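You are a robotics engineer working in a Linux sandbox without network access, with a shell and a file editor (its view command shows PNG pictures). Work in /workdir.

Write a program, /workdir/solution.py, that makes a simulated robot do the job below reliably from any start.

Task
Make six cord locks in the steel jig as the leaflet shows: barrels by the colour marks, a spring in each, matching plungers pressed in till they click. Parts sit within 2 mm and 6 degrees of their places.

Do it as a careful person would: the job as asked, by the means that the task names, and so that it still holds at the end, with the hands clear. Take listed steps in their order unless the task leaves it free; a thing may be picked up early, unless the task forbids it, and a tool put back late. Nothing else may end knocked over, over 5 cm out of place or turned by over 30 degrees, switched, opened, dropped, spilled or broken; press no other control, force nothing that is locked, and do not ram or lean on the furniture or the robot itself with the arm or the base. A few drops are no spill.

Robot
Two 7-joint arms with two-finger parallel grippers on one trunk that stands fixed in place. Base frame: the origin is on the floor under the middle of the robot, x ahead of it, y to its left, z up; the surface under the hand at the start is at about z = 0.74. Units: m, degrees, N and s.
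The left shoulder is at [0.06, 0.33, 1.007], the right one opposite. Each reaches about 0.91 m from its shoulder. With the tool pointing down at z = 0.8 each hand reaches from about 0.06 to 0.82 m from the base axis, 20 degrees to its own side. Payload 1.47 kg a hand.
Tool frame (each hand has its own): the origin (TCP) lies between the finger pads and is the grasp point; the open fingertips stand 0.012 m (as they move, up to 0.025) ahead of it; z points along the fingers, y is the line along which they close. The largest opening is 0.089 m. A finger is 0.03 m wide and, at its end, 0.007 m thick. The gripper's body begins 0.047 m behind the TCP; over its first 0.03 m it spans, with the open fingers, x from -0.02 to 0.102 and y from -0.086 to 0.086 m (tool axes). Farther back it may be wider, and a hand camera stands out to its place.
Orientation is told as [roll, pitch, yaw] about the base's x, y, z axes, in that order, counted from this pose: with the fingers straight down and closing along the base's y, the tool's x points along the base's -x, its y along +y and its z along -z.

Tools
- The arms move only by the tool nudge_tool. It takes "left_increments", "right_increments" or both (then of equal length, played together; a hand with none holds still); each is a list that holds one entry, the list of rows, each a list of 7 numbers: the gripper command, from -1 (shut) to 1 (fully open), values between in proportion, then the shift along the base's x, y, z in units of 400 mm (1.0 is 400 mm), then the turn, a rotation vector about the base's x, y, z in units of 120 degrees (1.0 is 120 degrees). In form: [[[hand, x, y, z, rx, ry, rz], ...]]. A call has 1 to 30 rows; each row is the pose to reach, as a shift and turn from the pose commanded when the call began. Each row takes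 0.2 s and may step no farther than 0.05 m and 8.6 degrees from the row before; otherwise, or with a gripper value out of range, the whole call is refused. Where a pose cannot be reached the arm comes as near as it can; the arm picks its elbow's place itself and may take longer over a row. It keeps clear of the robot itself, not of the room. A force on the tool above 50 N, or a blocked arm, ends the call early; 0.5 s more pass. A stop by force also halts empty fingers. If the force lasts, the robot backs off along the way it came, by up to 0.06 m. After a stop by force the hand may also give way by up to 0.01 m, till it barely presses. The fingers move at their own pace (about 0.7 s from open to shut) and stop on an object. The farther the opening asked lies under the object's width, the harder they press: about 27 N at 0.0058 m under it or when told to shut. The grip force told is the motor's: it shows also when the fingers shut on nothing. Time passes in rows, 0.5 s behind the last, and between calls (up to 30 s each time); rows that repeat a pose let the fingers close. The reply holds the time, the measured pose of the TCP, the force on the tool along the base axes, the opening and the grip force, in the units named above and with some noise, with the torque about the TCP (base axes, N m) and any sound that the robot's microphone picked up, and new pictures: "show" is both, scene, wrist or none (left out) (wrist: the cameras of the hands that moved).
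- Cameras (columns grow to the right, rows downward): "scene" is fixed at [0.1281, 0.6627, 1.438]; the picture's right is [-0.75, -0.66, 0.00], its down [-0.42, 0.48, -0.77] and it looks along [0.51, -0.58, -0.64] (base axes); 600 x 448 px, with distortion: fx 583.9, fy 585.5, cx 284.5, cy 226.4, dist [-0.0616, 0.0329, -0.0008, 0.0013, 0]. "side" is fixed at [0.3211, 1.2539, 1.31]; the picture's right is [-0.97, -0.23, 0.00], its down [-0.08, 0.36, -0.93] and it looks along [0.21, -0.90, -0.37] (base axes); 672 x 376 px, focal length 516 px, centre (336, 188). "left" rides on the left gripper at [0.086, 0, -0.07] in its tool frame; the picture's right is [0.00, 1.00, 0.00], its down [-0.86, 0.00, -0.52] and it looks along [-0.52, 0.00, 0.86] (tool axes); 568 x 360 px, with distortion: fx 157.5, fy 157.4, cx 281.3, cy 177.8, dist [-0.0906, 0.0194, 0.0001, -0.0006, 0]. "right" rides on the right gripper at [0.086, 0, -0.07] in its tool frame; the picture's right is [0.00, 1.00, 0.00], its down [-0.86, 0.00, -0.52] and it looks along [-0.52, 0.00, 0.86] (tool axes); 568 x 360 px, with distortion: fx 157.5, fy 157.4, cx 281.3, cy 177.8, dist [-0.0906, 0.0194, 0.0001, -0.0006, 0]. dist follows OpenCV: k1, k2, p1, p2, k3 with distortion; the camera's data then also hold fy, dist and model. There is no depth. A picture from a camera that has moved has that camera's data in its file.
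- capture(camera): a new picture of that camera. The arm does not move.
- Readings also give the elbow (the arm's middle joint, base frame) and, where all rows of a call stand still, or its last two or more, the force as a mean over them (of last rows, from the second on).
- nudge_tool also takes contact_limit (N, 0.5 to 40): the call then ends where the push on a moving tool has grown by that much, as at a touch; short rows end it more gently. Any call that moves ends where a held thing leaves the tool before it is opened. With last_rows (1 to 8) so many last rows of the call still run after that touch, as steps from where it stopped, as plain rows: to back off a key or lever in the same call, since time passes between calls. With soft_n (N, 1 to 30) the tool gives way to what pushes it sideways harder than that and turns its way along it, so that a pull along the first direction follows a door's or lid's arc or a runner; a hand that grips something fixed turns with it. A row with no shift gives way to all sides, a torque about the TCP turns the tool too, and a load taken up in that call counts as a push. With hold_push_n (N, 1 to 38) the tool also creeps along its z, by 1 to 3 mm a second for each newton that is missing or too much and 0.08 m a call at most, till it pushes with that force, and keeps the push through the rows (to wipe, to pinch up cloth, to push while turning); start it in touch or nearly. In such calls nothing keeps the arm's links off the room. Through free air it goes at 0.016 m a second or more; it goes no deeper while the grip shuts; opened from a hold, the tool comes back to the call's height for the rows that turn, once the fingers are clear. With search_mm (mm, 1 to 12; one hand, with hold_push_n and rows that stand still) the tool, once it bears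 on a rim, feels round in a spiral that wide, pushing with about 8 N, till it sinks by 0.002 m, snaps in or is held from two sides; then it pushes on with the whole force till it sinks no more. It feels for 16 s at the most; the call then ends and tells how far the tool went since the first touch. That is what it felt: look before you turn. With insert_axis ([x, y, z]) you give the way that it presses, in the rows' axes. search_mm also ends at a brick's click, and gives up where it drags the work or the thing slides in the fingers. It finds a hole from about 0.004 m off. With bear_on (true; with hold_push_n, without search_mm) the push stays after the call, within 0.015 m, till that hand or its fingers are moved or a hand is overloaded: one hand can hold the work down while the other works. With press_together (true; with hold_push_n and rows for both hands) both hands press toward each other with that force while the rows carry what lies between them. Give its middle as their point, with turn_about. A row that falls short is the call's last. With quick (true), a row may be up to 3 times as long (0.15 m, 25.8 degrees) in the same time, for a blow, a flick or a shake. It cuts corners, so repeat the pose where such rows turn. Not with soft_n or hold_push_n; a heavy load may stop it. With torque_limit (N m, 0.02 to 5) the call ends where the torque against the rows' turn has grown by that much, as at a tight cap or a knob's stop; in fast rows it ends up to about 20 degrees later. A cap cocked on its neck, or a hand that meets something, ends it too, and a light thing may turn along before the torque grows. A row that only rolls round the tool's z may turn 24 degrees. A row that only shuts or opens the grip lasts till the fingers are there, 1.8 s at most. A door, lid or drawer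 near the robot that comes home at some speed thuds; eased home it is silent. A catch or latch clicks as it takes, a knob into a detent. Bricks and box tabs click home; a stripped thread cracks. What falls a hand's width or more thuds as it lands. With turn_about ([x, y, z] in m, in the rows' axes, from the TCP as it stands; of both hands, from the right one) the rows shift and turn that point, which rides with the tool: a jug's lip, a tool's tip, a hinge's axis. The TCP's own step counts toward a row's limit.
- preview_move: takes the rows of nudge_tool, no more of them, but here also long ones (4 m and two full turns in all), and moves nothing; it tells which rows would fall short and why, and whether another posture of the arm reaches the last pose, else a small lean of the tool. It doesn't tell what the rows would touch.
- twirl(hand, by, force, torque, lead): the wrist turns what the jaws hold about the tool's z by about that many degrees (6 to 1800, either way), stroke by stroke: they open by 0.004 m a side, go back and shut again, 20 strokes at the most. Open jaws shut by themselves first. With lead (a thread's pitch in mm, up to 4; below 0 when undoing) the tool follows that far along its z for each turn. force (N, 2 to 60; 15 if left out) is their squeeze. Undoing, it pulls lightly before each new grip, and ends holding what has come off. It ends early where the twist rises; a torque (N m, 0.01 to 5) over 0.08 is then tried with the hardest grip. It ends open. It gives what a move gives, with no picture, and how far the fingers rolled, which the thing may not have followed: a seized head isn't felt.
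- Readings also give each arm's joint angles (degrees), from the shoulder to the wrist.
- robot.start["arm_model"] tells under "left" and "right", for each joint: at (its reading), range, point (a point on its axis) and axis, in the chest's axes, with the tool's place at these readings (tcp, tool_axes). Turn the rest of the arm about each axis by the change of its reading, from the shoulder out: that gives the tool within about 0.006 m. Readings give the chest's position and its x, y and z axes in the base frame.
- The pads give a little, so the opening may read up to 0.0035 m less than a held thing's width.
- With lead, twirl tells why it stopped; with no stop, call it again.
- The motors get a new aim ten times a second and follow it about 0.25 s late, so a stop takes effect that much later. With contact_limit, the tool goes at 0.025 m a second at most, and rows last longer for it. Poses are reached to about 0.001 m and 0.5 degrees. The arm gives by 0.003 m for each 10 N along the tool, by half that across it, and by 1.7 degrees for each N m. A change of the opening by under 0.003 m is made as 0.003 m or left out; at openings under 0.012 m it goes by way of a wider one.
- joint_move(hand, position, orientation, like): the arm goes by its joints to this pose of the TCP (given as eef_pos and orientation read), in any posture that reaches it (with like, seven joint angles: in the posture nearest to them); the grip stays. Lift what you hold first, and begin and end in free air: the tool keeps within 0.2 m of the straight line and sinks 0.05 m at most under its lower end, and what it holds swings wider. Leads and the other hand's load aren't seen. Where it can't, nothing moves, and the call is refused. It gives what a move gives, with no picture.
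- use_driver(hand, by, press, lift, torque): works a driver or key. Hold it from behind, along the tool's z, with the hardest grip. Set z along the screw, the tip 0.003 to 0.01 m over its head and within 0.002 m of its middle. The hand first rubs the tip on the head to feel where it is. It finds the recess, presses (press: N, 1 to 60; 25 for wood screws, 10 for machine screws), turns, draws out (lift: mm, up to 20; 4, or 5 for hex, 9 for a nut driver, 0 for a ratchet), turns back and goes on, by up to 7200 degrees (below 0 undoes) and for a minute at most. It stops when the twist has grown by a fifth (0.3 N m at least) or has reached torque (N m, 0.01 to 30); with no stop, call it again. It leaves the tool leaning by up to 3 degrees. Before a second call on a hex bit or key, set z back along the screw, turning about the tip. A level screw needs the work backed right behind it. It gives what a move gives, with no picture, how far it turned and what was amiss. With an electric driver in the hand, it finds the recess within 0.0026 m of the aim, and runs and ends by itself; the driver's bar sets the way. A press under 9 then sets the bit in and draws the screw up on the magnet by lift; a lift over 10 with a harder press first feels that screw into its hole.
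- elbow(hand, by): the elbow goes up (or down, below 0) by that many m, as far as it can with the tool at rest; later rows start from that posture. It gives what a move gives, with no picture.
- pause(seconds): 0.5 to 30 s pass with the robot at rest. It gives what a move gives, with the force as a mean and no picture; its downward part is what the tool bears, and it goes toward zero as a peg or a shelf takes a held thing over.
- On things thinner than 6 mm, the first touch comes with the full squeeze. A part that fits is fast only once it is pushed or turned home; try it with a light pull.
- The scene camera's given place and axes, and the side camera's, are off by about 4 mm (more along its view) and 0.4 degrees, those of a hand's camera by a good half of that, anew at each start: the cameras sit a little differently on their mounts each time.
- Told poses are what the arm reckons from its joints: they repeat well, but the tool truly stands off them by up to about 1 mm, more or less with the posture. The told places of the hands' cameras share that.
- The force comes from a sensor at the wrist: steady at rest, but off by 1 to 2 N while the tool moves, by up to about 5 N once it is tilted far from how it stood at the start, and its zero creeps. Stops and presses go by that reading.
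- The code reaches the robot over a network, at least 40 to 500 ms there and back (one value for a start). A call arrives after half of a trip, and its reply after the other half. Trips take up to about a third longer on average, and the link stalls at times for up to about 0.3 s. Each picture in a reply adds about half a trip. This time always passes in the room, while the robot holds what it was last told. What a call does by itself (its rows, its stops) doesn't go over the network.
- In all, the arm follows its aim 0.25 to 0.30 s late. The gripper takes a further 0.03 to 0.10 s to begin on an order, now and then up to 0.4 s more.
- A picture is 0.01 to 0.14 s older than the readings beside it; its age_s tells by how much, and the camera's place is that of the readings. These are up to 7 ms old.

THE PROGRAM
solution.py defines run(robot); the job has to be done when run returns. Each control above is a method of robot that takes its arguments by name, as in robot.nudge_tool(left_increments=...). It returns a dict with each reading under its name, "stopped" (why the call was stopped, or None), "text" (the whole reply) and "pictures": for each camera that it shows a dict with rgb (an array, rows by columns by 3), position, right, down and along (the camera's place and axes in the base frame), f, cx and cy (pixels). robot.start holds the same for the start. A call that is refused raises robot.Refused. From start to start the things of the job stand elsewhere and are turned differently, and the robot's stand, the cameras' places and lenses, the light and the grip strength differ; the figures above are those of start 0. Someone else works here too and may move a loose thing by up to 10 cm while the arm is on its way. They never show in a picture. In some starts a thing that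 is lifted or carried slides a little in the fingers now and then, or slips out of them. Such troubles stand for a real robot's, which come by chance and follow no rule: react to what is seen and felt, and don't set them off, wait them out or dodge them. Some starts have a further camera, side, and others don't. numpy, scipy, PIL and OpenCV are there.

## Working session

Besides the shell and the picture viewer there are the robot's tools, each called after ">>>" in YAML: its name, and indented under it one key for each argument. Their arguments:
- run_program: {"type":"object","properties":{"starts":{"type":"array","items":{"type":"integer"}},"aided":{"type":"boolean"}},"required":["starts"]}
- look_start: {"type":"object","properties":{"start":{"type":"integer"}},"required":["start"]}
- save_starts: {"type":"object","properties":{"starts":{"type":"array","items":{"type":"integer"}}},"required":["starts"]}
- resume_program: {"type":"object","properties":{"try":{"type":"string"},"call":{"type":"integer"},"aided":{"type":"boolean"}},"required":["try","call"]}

Start 0 reads:
time_s: 0.0
left_eef_pos: [0.3696, 0.1279, 1.0719]
left_orientation: [0.0, 0.0, -0.1]
left_force: [0.0, 0.0, 0.0]
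left_wrist_torque: [0.0, 0.0, 0.0]
left_width: 0.0888
left_grasp_force: 0.0
left_joint angles: [61.1, -23.3, -22.6, 120.5, -8.8, 81.2, -138.5]
left_elbow: [0.0429, 0.4019, 1.2949]
right_eef_pos: [0.5531, -0.2682, 0.9832]
right_orientation: [0.0, 0.0, 0.1]
right_force: [0.0, 0.0, 0.0]
right_wrist_torque: [0.0, 0.0, 0.0]
right_width: 0.0888
right_grasp_force: 0.0
right_joint angles: [113.3, -36.0, -88.9, 106.5, -37.1, 77.4, -146.0]
right_elbow: [0.1759, -0.467, 1.2451]
chest position: [0.0001, 0.0001, 1.0069]
chest axes: [[1.0, 0.0004, 0.0], [-0.0004, 1.0, 0.0], [0.0, 0.0, 1.0]]
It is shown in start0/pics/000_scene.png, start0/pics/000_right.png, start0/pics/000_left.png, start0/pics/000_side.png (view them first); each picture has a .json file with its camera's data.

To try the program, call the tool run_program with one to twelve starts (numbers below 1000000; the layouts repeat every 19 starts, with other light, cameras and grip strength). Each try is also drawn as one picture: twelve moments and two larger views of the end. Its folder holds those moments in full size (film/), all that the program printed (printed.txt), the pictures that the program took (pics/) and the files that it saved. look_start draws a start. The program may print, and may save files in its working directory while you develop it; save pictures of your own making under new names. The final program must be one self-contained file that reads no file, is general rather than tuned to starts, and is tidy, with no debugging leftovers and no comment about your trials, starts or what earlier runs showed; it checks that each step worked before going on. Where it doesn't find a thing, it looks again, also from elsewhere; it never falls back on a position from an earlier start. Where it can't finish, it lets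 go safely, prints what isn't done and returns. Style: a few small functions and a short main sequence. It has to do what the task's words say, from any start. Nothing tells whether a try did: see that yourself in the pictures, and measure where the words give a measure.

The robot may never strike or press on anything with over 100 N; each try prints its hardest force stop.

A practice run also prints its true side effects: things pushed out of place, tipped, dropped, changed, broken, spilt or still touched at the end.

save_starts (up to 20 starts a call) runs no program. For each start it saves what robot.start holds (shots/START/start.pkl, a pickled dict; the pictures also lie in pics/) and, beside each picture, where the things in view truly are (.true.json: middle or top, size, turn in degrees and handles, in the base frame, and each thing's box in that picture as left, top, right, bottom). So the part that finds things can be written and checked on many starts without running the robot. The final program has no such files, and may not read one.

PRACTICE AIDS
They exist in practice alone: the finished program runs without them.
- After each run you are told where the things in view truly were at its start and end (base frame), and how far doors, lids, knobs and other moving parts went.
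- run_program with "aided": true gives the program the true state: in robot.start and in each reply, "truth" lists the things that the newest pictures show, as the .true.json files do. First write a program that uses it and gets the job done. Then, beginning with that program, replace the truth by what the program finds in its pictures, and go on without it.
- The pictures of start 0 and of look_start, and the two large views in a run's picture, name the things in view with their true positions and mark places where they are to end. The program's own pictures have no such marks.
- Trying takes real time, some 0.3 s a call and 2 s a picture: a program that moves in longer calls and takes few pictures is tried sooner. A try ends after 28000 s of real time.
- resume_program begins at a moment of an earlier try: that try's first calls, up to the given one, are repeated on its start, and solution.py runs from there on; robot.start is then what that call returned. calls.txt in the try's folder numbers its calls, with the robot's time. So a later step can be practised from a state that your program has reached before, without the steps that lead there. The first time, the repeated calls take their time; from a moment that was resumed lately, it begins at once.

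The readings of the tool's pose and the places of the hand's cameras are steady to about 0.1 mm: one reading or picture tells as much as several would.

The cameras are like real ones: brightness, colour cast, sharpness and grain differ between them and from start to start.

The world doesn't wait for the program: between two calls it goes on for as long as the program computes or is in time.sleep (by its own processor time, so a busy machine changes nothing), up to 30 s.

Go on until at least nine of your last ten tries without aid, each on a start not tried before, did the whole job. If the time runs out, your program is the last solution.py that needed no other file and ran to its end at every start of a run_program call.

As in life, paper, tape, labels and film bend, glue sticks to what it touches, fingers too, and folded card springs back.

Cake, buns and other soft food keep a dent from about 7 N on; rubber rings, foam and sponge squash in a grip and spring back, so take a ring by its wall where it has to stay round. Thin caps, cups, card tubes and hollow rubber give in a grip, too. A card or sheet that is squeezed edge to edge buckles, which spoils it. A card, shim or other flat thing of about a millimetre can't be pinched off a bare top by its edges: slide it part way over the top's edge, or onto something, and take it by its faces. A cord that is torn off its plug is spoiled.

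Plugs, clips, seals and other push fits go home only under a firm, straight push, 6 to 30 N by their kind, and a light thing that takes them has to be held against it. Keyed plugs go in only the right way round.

```bash
cd /workdir; ls -laR . | head -60; cat start0/pics/*.json; nproc; free -g; python3 -V
```

```text
.:
total 16
drwxr-xr-x  4 agent agent 4096 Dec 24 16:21 .
drwxr-xr-x 22 root  root  4096 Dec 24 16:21 ..
drwxr-xr-x  2 agent agent 4096 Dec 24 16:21 pics
drwxr-xr-x  3 agent agent 4096 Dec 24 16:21 start0

./pics:
total 8
drwxr-xr-x 2 agent agent 4096 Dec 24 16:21 .
drwxr-xr-x 4 agent agent 4096 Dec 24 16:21 ..

./start0:
total 12
drwxr-xr-x 3 agent agent 4096 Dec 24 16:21 .
drwxr-xr-x 4 agent agent 4096 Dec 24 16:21 ..
drwxr-xr-x 2 agent agent 4096 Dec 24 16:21 pics

./start0/pics:
total 1364
drwxr-xr-x 2 agent agent   4096 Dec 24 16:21 .
drwxr-xr-x 3 agent agent   4096 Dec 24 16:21 ..
-rw-r--r-- 1 agent agent    274 Jan  1  1970 000_left.json
-rw-r--r-- 1 agent agent 278194 Jan  1  1970 000_left.png
-rw-r--r-- 1 agent agent    275 Jan  1  1970 000_right.json
-rw-r--r-- 1 agent agent 327161 Jan  1  1970 000_right.png
-rw-r--r-- 1 agent agent    276 Jan  1  1970 000_scene.json
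-rw-r--r-- 1 agent agent 391178 Jan  1  1970 000_scene.png
-rw-r--r-- 1 agent agent    193 Jan  1  1970 000_side.json
-rw-r--r-- 1 agent agent 371160 Jan  1  1970 000_side.png
{"position": [0.284, 0.1282, 1.1417], "right": [-0.0001, 1.0, 0.0004], "down": [0.8557, -0.0002, 0.5175], "along": [0.5175, 0.0003, -0.8557], "f": 157.5, "cx": 281.3, "cy": 177.8, "fy": 157.4, "dist": [-0.0906, 0.0194, 0.0001, -0.0006, 0], "model": "radial", "age_s": 0.027}{"position": [0.4689, -0.2682, 1.0541], "right": [-0.0022, 1.0, 0.0002], "down": [0.8557, 0.0018, 0.5176], "along": [0.5176, 0.0014, -0.8557], "f": 157.5, "cx": 281.3, "cy": 177.8, "fy": 157.4, "dist": [-0.0906, 0.0194, 0.0001, -0.0006, 0], "model": "radial", "age_s": 0.046}{"position": [0.1281, 0.6627, 1.438], "right": [-0.7515, -0.6597, 0.0], "down": [-0.4197, 0.4781, -0.7716], "along": [0.509, -0.5798, -0.6362], "f": 583.9, "cx": 284.5, "cy": 226.4, "fy": 585.5, "dist": [-0.0616, 0.0329, -0.0008, 0.0013, 0], "model": "radial", "age_s": 0.035}{"position": [0.3211, 1.2539, 1.31], "right": [-0.974, -0.2264, 0.0], "down": [-0.0844, 0.3633, -0.9278], "along": [0.21, -0.9038, -0.373], "f": 516.5, "cx": 336.0, "cy": 188.0, "age_s": 0.025}2
               total        used        free      shared  buff/cache   available
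Mem:               3           0           3           0           0           3
Swap:              0           0           0
Python 3.13.15
```

View /workdir/start0/pics/000_scene.png

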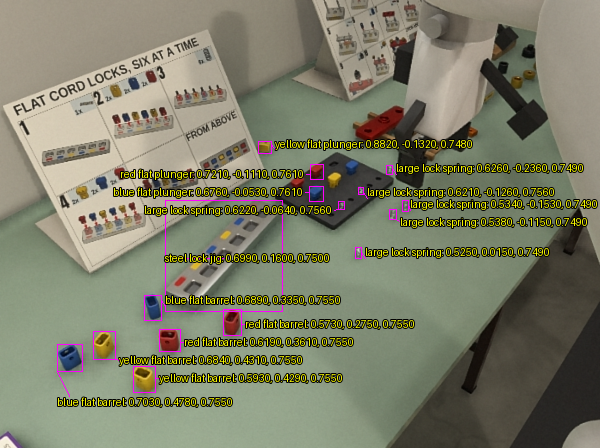

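View /workdir/start0/pics/000_right.png

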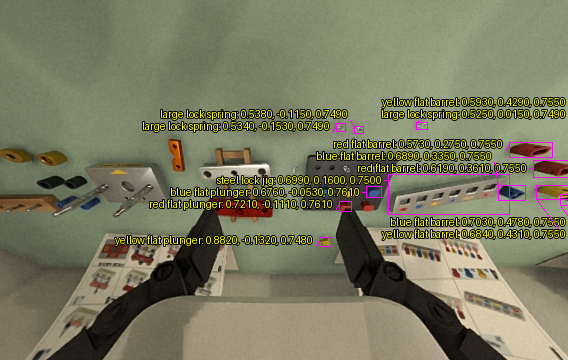

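View /workdir/start0/pics/000_left.png

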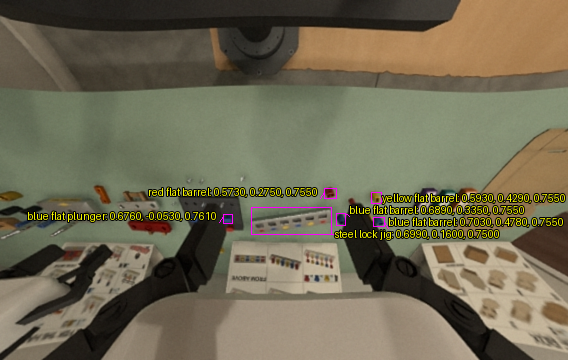

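View /workdir/start0/pics/000_side.png

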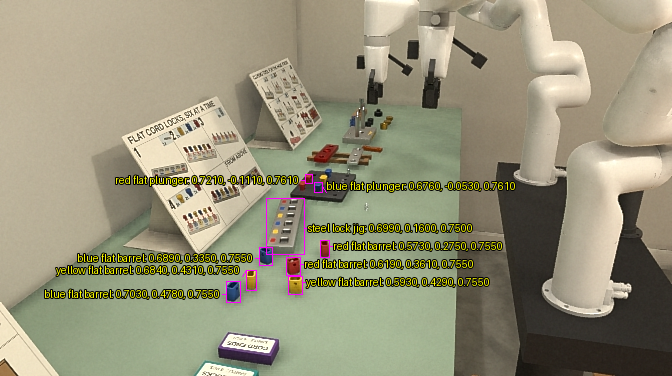

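>>> save_starts:
  starts: [0,1,2,3,4,5,6,7,8,9,10,11,12,13,14,15,16,17,18]

```text
shots/0: start.pkl, pics/000_scene.true.json, pics/000_right.true.json, pics/000_left.true.json, pics/000_side.true.json
shots/1: start.pkl, pics/000_scene.true.json, pics/000_right.true.json, pics/000_left.true.json, pics/000_side.true.json
shots/2: start.pkl, pics/000_scene.true.json, pics/000_right.true.json, pics/000_left.true.json, pics/000_side.true.json
shots/3: start.pkl, pics/000_scene.true.json, pics/000_right.true.json, pics/000_left.true.json, pics/000_side.true.json
shots/4: start.pkl, pics/000_scene.true.json, pics/000_right.true.json, pics/000_left.true.json, pics/000_side.true.json
shots/5: start.pkl, pics/000_scene.true.json, pics/000_right.true.json, pics/000_left.true.json, pics/000_side.true.json
shots/6: start.pkl, pics/000_scene.true.json, pics/000_right.true.json, pics/000_left.true.json, pics/000_side.true.json
shots/7: start.pkl, pics/000_scene.true.json, pics/000_right.true.json, pics/000_left.true.json, pics/000_side.true.json
shots/8: start.pkl, pics/000_scene.true.json, pics/000_right.true.json, pics/000_left.true.json, pics/000_side.true.json
shots/9: start.pkl, pics/000_scene.true.json, pics/000_right.true.json, pics/000_left.true.json, pics/000_side.true.json
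shots/10: start.pkl, pics/000_scene.true.json, pics/000_right.true.json, pics/000_left.true.json, pics/000_side.true.json
shots/11: start.pkl, pics/000_scene.true.json, pics/000_right.true.json, pics/000_left.true.json, pics/000_side.true.json
shots/12: start.pkl, pics/000_scene.true.json, pics/000_right.true.json, pics/000_left.true.json, pics/000_side.true.json
shots/13: start.pkl, pics/000_scene.true.json, pics/000_right.true.json, pics/000_left.true.json, pics/000_side.true.json
shots/14: start.pkl, pics/000_scene.true.json, pics/000_right.true.json, pics/000_left.true.json, pics/000_side.true.json
shots/15: start.pkl, pics/000_scene.true.json, pics/000_right.true.json, pics/000_left.true.json, pics/000_side.true.json
shots/16: start.pkl, pics/000_scene.true.json, pics/000_right.true.json, pics/000_left.true.json, pics/000_side.true.json
shots/17: start.pkl, pics/000_scene.true.json, pics/000_right.true.json, pics/000_left.true.json, pics/000_side.true.json
shots/18: start.pkl, pics/000_scene.true.json, pics/000_right.true.json, pics/000_left.true.json, pics/000_side.true.json
```

```bash
cd /workdir; ls shots/0 shots/0/pics; cat shots/0/pics/000_scene.true.json; echo; python3 -c "
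import pickle
s=pickle.load(open('shots/0/start.pkl','rb'))
for k,v in s.items():
    if k=='pictures':
        for c,p in v.items(): print(c,{a:(b if a!='rgb' else b.shape) for a,b in p.items()})
    else: print(k,repr(v))
"; pip list 2>/dev/null; which gcc g++ cc
```

```text
shots/0:
pics
start.pkl

shots/0/pics:
000_left.json
000_left.png
000_left.true.json
000_right.json
000_right.png
000_right.true.json
000_scene.json
000_scene.png
000_scene.true.json
000_side.json
000_side.png
000_side.true.json
{"time_s": 0.0, "things": [{"name": "steel lock jig", "centre": [0.699, 0.16, 0.75], "size": [0.276, 0.062, 0.02], "yaw": 102.0, "tilt": 0, "foot_top_z": [0.74, 0.76], "box": [165, 200, 282, 311]}, {"name": "red flat barrel", "centre": [0.619, 0.361, 0.755], "size": [0.026, 0.018, 0.03], "yaw": -143.0, "tilt": 0, "foot_top_z": [0.74, 0.77], "box": [159, 329, 180, 351]}, {"name": "large lock spring", "centre": [0.525, 0.015, 0.749], "size": [0.01, 0.01, 0.018], "yaw": -101.0, "tilt": 0, "foot_top_z": [0.74, 0.758], "box": [355, 247, 361, 258]}, {"name": "blue flat barrel", "centre": [0.703, 0.478, 0.755], "size": [0.026, 0.018, 0.03], "yaw": -97.0, "tilt": 0, "foot_top_z": [0.74, 0.77], "box": [57, 344, 82, 371]}, {"name": "large lock spring", "centre": [0.622, -0.064, 0.756], "size": [0.01, 0.01, 0.018], "yaw": -41.0, "tilt": 0, "foot_top_z": [0.747, 0.765], "box": [338, 201, 344, 209]}, {"name": "yellow flat barrel", "centre": [0.593, 0.429, 0.755], "size": [0.026, 0.018, 0.03], "yaw": -163.0, "tilt": 0, "foot_top_z": [0.74, 0.77], "box": [133, 366, 155, 392]}, {"name": "large lock spring", "centre": [0.534, -0.153, 0.749], "size": [0.01, 0.01, 0.018], "yaw": -164.0, "tilt": 0, "foot_top_z": [0.74, 0.758], "box": [402, 200, 408, 211]}, {"name": "blue flat barrel", "centre":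 [0.689, 0.335, 0.755], "size": [0.026, 0.018, 0.03], "yaw": -23.0, "tilt": 0, "foot_top_z": [0.74, 0.77], "box": [144, 295, 161, 320]}, {"name": "large lock spring", "centre": [0.621, -0.126, 0.756], "size": [0.01, 0.01, 0.018], "yaw": 59.0, "tilt": 0, "foot_top_z": [0.747, 0.765], "box": [358, 187, 363, 194]}, {"name": "yellow flat barrel", "centre": [0.684, 0.431, 0.755], "size": [0.026, 0.018, 0.03], "yaw": -71.0, "tilt": 0, "foot_top_z": [0.74, 0.77], "box": [93, 331, 115, 359]}, {"name": "large lock spring", "centre": [0.626, -0.236, 0.749], "size": [0.01, 0.01, 0.018], "yaw": -40.0, "tilt": 0, "foot_top_z": [0.74, 0.758], "box": [386, 165, 392, 174]}, {"name": "red flat barrel", "centre": [0.573, 0.275, 0.755], "size": [0.026, 0.018, 0.03], "yaw": 110.0, "tilt": 0, "foot_top_z": [0.74, 0.77], "box": [223, 309, 241, 335]}, {"name": "large lock spring", "centre": [0.538, -0.115, 0.749], "size": [0.01, 0.01, 0.018], "yaw": -96.0, "tilt": 0, "foot_top_z": [0.74, 0.758], "box": [389, 209, 396, 219]}, {"name": "red flat plunger", "centre": [0.721, -0.111, 0.761], "size": [0.026, 0.018, 0.028], "yaw": -91.0, "tilt": 0, "foot_top_z": [0.747, 0.775], "box": [310, 164, 323, 179]}, {"name": "blue flat plunger", "centre": [0.676, -0.053, 0.761], "size": [0.026, 0.018, 0.028], "yaw": -91.0, "tilt": 0, "foot_top_z": [0.747, 0.775], "box": [309, 186, 323, 201]}, {"name": "yellow flat plunger", "centre": [0.882, -0.132, 0.748], "size": [0.026, 0.018, 0.028], "yaw": -152.0, "tilt": 79, "foot_top_z": [0.736, 0.759], "box": [258, 141, 271, 153]}]}
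stopped None
text 'time_s: 0.0\nleft_eef_pos: [0.3696, 0.1279, 1.0719]\nleft_orientation: [0.0, 0.0, -0.1]\nleft_force: [0.0, 0.0, 0.0]\nleft_wrist_torque: [0.0, 0.0, 0.0]\nleft_width: 0.0888\nleft_grasp_force: 0.0\nleft_joint angles: [61.1, -23.3, -22.6, 120.5, -8.8, 81.2, -138.5]\nleft_elbow: [0.0429, 0.4019, 1.2949]\nright_eef_pos: [0.5531, -0.2682, 0.9832]\nright_orientation: [0.0, 0.0, 0.1]\nright_force: [0.0, 0.0, 0.0]\nright_wrist_torque: [0.0, 0.0, 0.0]\nright_width: 0.0888\nright_grasp_force: 0.0\nright_joint angles: [113.3, -36.0, -88.9, 106.5, -37.1, 77.4, -146.0]\nright_elbow: [0.1759, -0.467, 1.2451]\nchest position: [0.0001, 0.0001, 1.0069]\nchest axes: [[1.0, 0.0004, 0.0], [-0.0004, 1.0, 0.0], [0.0, 0.0, 1.0]]'
time_s 0.0
left_eef_pos [0.3696, 0.1279, 1.0719]
left_orientation [0.0, 0.0, -0.1]
left_force [0.0, 0.0, 0.0]
left_wrist_torque [0.0, 0.0, 0.0]
left_width 0.0888
left_grasp_force 0.0
left_joint angles [61.1, -23.3, -22.6, 120.5, -8.8, 81.2, -138.5]
left_elbow [0.0429, 0.4019, 1.2949]
right_eef_pos [0.5531, -0.2682, 0.9832]
right_orientation [0.0, 0.0, 0.1]
right_force [0.0, 0.0, 0.0]
right_wrist_torque [0.0, 0.0, 0.0]
right_width 0.0888
right_grasp_force 0.0
right_joint angles [113.3, -36.0, -88.9, 106.5, -37.1, 77.4, -146.0]
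right_elbow [0.1759, -0.467, 1.2451]
chest position [0.0001, 0.0001, 1.0069]
chest axes [[1.0, 0.0004, 0.0], [-0.0004, 1.0, 0.0], [0.0, 0.0, 1.0]]
scene {'position': array([0.1281, 0.6627, 1.438 ]), 'right': array([-0.7515, -0.6597,  0.    ]), 'down': array([-0.4197,  0.4781, -0.7716]), 'along': array([ 0.509 , -0.5798, -0.6362]), 'f': 583.9, 'cx': 284.5, 'cy': 226.4, 'fy': 585.5, 'dist': array([-0.0616,  0.0329, -0.0008,  0.0013,  0.    ]), 'model': 'radial', 'age_s': 0.035, 'rgb': (448, 600, 3)}
right {'position': array([ 0.4689, -0.2682,  1.0541]), 'right': array([-2.2e-03,  1.0e+00,  2.0e-04]), 'down': array([0.8557, 0.0018, 0.5176]), 'along': array([ 0.5176,  0.0014, -0.8557]), 'f': 157.5, 'cx': 281.3, 'cy': 177.8, 'fy': 157.4, 'dist': array([-0.0906,  0.0194,  0.0001, -0.0006,  0.    ]), 'model': 'radial', 'age_s': 0.046, 'rgb': (360, 568, 3)}
left {'position': array([0.284 , 0.1282, 1.1417]), 'right': array([-1.e-04,  1.e+00,  4.e-04]), 'down': array([ 8.557e-01, -2.000e-04,  5.175e-01]), 'along': array([ 5.175e-01,  3.000e-04, -8.557e-01]), 'f': 157.5, 'cx': 281.3, 'cy': 177.8, 'fy': 157.4, 'dist': array([-0.0906,  0.0194,  0.0001, -0.0006,  0.    ]), 'model': 'radial', 'age_s': 0.027, 'rgb': (360, 568, 3)}
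side {'position': array([0.3211, 1.2539, 1.31  ]), 'right': array([-0.974 , -0.2264,  0.    ]), 'down': array([-0.0844,  0.3633, -0.9278]), 'along': array([ 0.21  , -0.9038, -0.373 ]), 'f': 516.5, 'cx': 336.0, 'cy': 188.0, 'age_s': 0.025, 'rgb': (376, 672, 3)}
arm_model {'left': {'at': [61.15, -23.28, -22.56, 120.55, -8.8, 81.24, -138.46], 'range': [[-175.0, 175.0], [-116.0, 118.0], [-175.0, 175.0], [-3.0, 181.0], [-175.0, 175.0], [-95.0, 178.0], [-175.0, 175.0]], 'point': [[0.06, 0.33, 0.0], [0.06, 0.33, 0.0], [0.0041, 0.4314, 0.2691], [0.0432, 0.4021, 0.2883], [0.3129, 0.1784, 0.3118], [0.3129, 0.1784, 0.3118], [0.3697, 0.1279, 0.2147]], 'axis': [[0.0, 0.0, -1.0], [0.8759, 0.4825, 0.0], [0.1907, -0.3462, -0.9186], [0.6389, 0.7542, -0.1516], [-0.7388, 0.6564, 0.1525], [0.6642, 0.7476, -0.0005], [0.0005, 0.0002, 1.0]], 'slides': [False, False, False, False, False, False, False], 'tcp': [0.3696, 0.1279, 0.0649], 'tool_axes': [[-1.0, 0.0013, 0.0005], [0.0013, 1.0, -0.0002], [-0.0005, -0.0002, -1.0]]}, 'right': {'at': [113.31, -36.03, -88.9, 106.51, -37.07, 77.37, -145.97], 'range': [[-175.0, 175.0], [-116.0, 118.0], [-175.0, 175.0], [-3.0, 181.0], [-175.0, 175.0], [-95.0, 178.0], [-175.0, 175.0]], 'point': [[0.06, -0.33, 0.0], [0.06, -0.33, 0.0], [0.1282, -0.4883, 0.2369], [0.1761, -0.4668, 0.2375], [0.4903, -0.3107, 0.2228], [0.4903, -0.3107, 0.2228], [0.5532, -0.2681, 0.1258]], 'axis': [[0.0, 0.0, 1.0], [-0.9184, -0.3958, 0.0], [0.2328, -0.5402, 0.8087], [-0.3376, 0.7349, 0.5882], [0.8083, 0.5466, -0.2191], [-0.5602, 0.8284, -0.0001], [-0.0003, -0.0003, -1.0]], 'slides': [False, False, False, False, False, False, False], 'tcp': [0.5532, -0.2682, -0.024], 'tool_axes': [[-1.0, -0.0006, 0.0003], [-0.0006, 1.0, -0.0003], [-0.0003, -0.0003, -1.0]]}}which: no gcc in (/usr/local/sbin:/usr/local/bin:/usr/sbin:/usr/bin:/sbin:/bin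)
which: no g++ in (/usr/local/sbin:/usr/local/bin:/usr/sbin:/usr/bin:/sbin:/bin)
which: no cc in (/usr/local/sbin:/usr/local/bin:/usr/sbin:/usr/bin:/sbin:/bin)
```

```bash
cd /workdir; mkdir -p tmp; cat > tmp/m.py <<'E'
import pickle,cv2,numpy as np,json,glob
ims=[]
for i in range(19):
    s=pickle.load(open(f'shots/{i}/start.pkl','rb'))
    print(i,list(s['pictures']),s['left_eef_pos'],s['right_eef_pos'],s['left_orientation'],s['chest position'],s['pictures']['scene']['position'],s['pictures']['scene']['f'],s['pictures']['left']['f'],s['pictures']['left']['rgb'].shape,s['pictures']['scene']['rgb'].shape)
    im=s['pictures']['scene']['rgb'][:,:,::-1].copy()
    cv2.putText(im,str(i),(5,25),0,1,(0,0,255),2)
    ims.append(im)
ims.append(ims[0]*0)
for k in range(5):
    cv2.imwrite(f'tmp/sc{k}.png',np.vstack([np.hstack(ims[4*k:4*k+2]),np.hstack(ims[4*k+2:4*k+4])]))
s=pickle.load(open(f'shots/0/start.pkl','rb'))
cv2.imwrite('tmp/a.png',cv2.resize(s['pictures']['scene']['rgb'][20:400,0:430,::-1],None,fx=3,fy=3,interpolation=cv2.INTER_CUBIC))
E
python3 tmp/m.py; python3 -c "import cv2,scipy,numpy;print(cv2.__version__,scipy.__version__,numpy.__version__)"; ls $(python3 -c "import numpy,os;print(os.path.dirname(os.path.dirname(numpy.__file__)))")
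```

```text
0 ['scene', 'right', 'left', 'side'] [0.3696, 0.1279, 1.0719] [0.5531, -0.2682, 0.9832] [0.0, 0.0, -0.1] [0.0001, 0.0001, 1.0069] [0.1281 0.6627 1.438 ] 583.9 157.5 (360, 568, 3) (448, 600, 3)
1 ['scene', 'right', 'left', 'side'] [0.4118, 0.2108, 1.0914] [0.4286, -0.1763, 1.0206] [0.0, 0.0, 0.0] [-0.0001, -0.0002, 1.007] [0.1264 0.8019 1.4347] 508.1 157.5 (360, 568, 3) (448, 600, 3)
2 ['scene', 'right', 'left', 'side'] [0.3805, 0.0923, 1.0742] [0.4083, -0.2178, 1.0492] [0.0, 0.0, 0.0] [-0.0002, -0.0001, 1.0071] [0.4219 0.7427 1.6158] 508.5 157.5 (360, 568, 3) (448, 600, 3)
3 ['scene', 'right', 'left', 'side'] [0.3923, 0.2458, 1.0756] [0.4332, -0.1623, 0.9978] [0.2, 0.0, 0.0] [0.0002, -0.0, 1.0071] [-0.0831  0.9258  1.0971] 583.9 157.5 (360, 568, 3) (448, 600, 3)
4 ['scene', 'right', 'left', 'side'] [0.4563, 0.0781, 1.0349] [0.4057, -0.3023, 1.0498] [0.0, 0.1, 0.1] [-0.0, 0.0, 1.0069] [ 0.2378 -0.8113  1.1006] 507.1 157.5 (360, 568, 3) (448, 600, 3)
5 ['scene', 'right', 'left', 'side'] [0.4443, 0.1327, 1.0258] [0.3947, -0.2416, 1.0748] [0.0, -0.1, 0.1] [-0.0001, 0.0001, 1.007] [ 0.1924 -0.7679  1.0667] 583.9 157.5 (360, 568, 3) (448, 600, 3)
6 ['scene', 'right', 'left', 'side'] [0.4421, 0.137, 1.0358] [0.4199, -0.1946, 1.0704] [0.2, 0.0, -0.1] [0.0001, 0.0, 1.0071] [ 0.0346 -0.7625  1.1673] 583.9 157.5 (360, 568, 3) (448, 600, 3)
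7 ['scene', 'right', 'left', 'side'] [0.3707, 0.1254, 1.0771] [0.4899, -0.3193, 1.0141] [-0.1, 0.0, 0.0] [-0.0001, -0.0, 1.0071] [-0.0187 -0.6385  1.0836] 583.9 157.5 (360, 568, 3) (448, 600, 3)
8 ['scene', 'right', 'left', 'side'] [0.4374, 0.1511, 1.024] [0.4358, -0.1548, 1.0387] [0.0, 0.0, 0.0] [-0.0001, -0.0001, 1.0069] [ 0.7122 -0.3682  1.6658] 499.6 157.5 (360, 568, 3) (448, 600, 3)
9 ['scene', 'right', 'left', 'side'] [0.4352, 0.1568, 1.0259] [0.4179, -0.1999, 1.0419] [0.1, 0.0, 0.0] [0.0001, -0.0, 1.007] [ 0.8684 -0.458   1.5096] 532.1 157.5 (360, 568, 3) (448, 600, 3)
10 ['scene', 'right', 'left', 'side'] [0.425, 0.1831, 1.0556] [0.3801, -0.0951, 1.0638] [0.0, 0.0, 0.0] [0.0002, 0.0001, 1.007] [ 0.2819 -0.5912  1.2623] 547.4 157.5 (360, 568, 3) (448, 600, 3)
11 ['scene', 'right', 'left', 'side'] [0.4933, 0.2042, 0.9866] [0.4062, -0.2215, 1.0784] [0.0, 0.0, 0.0] [-0.0001, 0.0, 1.007] [ 0.5074 -0.6093  1.4473] 528.2 157.5 (360, 568, 3) (448, 600, 3)
12 ['scene', 'right', 'left', 'side'] [0.4865, 0.2208, 0.9889] [0.4258, -0.1805, 1.0025] [0.0, -0.1, 0.1] [0.0001, 0.0001, 1.0071] [-0.0516 -0.3656  1.3615] 583.9 157.5 (360, 568, 3) (448, 600, 3)
13 ['scene', 'right', 'left', 'side'] [0.4928, 0.2063, 0.9975] [0.4214, -0.1908, 1.0139] [0.0, -0.1, 0.1] [0.0001, -0.0001, 1.0071] [0.2495 0.919  1.4587] 484.1 157.5 (360, 568, 3) (448, 600, 3)
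14 ['scene', 'right', 'left', 'side'] [0.3755, 0.1102, 1.0867] [0.4102, -0.2134, 1.0753] [0.0, 0.0, 0.0] [-0.0001, -0.0001, 1.0071] [0.0285 0.8776 1.3909] 548.1 157.5 (360, 568, 3) (448, 600, 3)
15 ['scene', 'right', 'left', 'side'] [0.4217, 0.1904, 1.0218] [0.5871, -0.2865, 0.9984] [0.0, 0.0, 0.1] [0.0001, -0.0, 1.0071] [-0.0927  0.6463  1.3716] 583.9 157.5 (360, 568, 3) (448, 600, 3)
16 ['scene', 'right', 'left', 'side'] [0.456, 0.0803, 1.0423] [0.4024, -0.2282, 1.0703] [0.0, 0.0, 0.0] [0.0, 0.0, 1.007] [0.4038 0.6962 1.4787] 473.2 157.5 (360, 568, 3) (448, 600, 3)
17 ['scene', 'right', 'left', 'side'] [0.3882, 0.0503, 1.0893] [0.3608, -0.29, 1.089] [0.1, 0.0, 0.1] [-0.0, 0.0, 1.0069] [ 0.3557 -0.4781  1.6674] 522.8 157.5 (360, 568, 3) (448, 600, 3)
18 ['scene', 'right', 'left', 'side'] [0.4926, 0.2723, 1.0088] [0.4522, -0.0994, 0.9878] [0.0, 0.0, 0.0] [-0.0001, 0.0001, 1.0069] [ 0.9133 -0.1532  1.6899] 462.3 157.5 (360, 568, 3) (448, 600, 3)
4.12.0 1.16.1 2.3.5
OpenGL
PIL
__pycache__
absl
absl_py-2.2.2.dist-info
etils
etils-1.12.0.dist-info
fsspec
fsspec-2024.12.0.dist-info
glfw
glfw-2.10.0.dist-info
importlib_resources
importlib_resources-6.4.4.dist-info
mujoco
mujoco-3.10.0.dist-info
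mujoco.libs
numpy
numpy-2.3.5.dist-info
numpy.libs
pillow-12.3.0.dist-info
pillow.libs
pyopengl-3.1.10.dist-info
scipy
scipy-1.16.1.dist-info
scipy.libs
typing_extensions-4.15.0.dist-info
typing_extensions.py
zipp
zipp-3.21.0.dist-info
```

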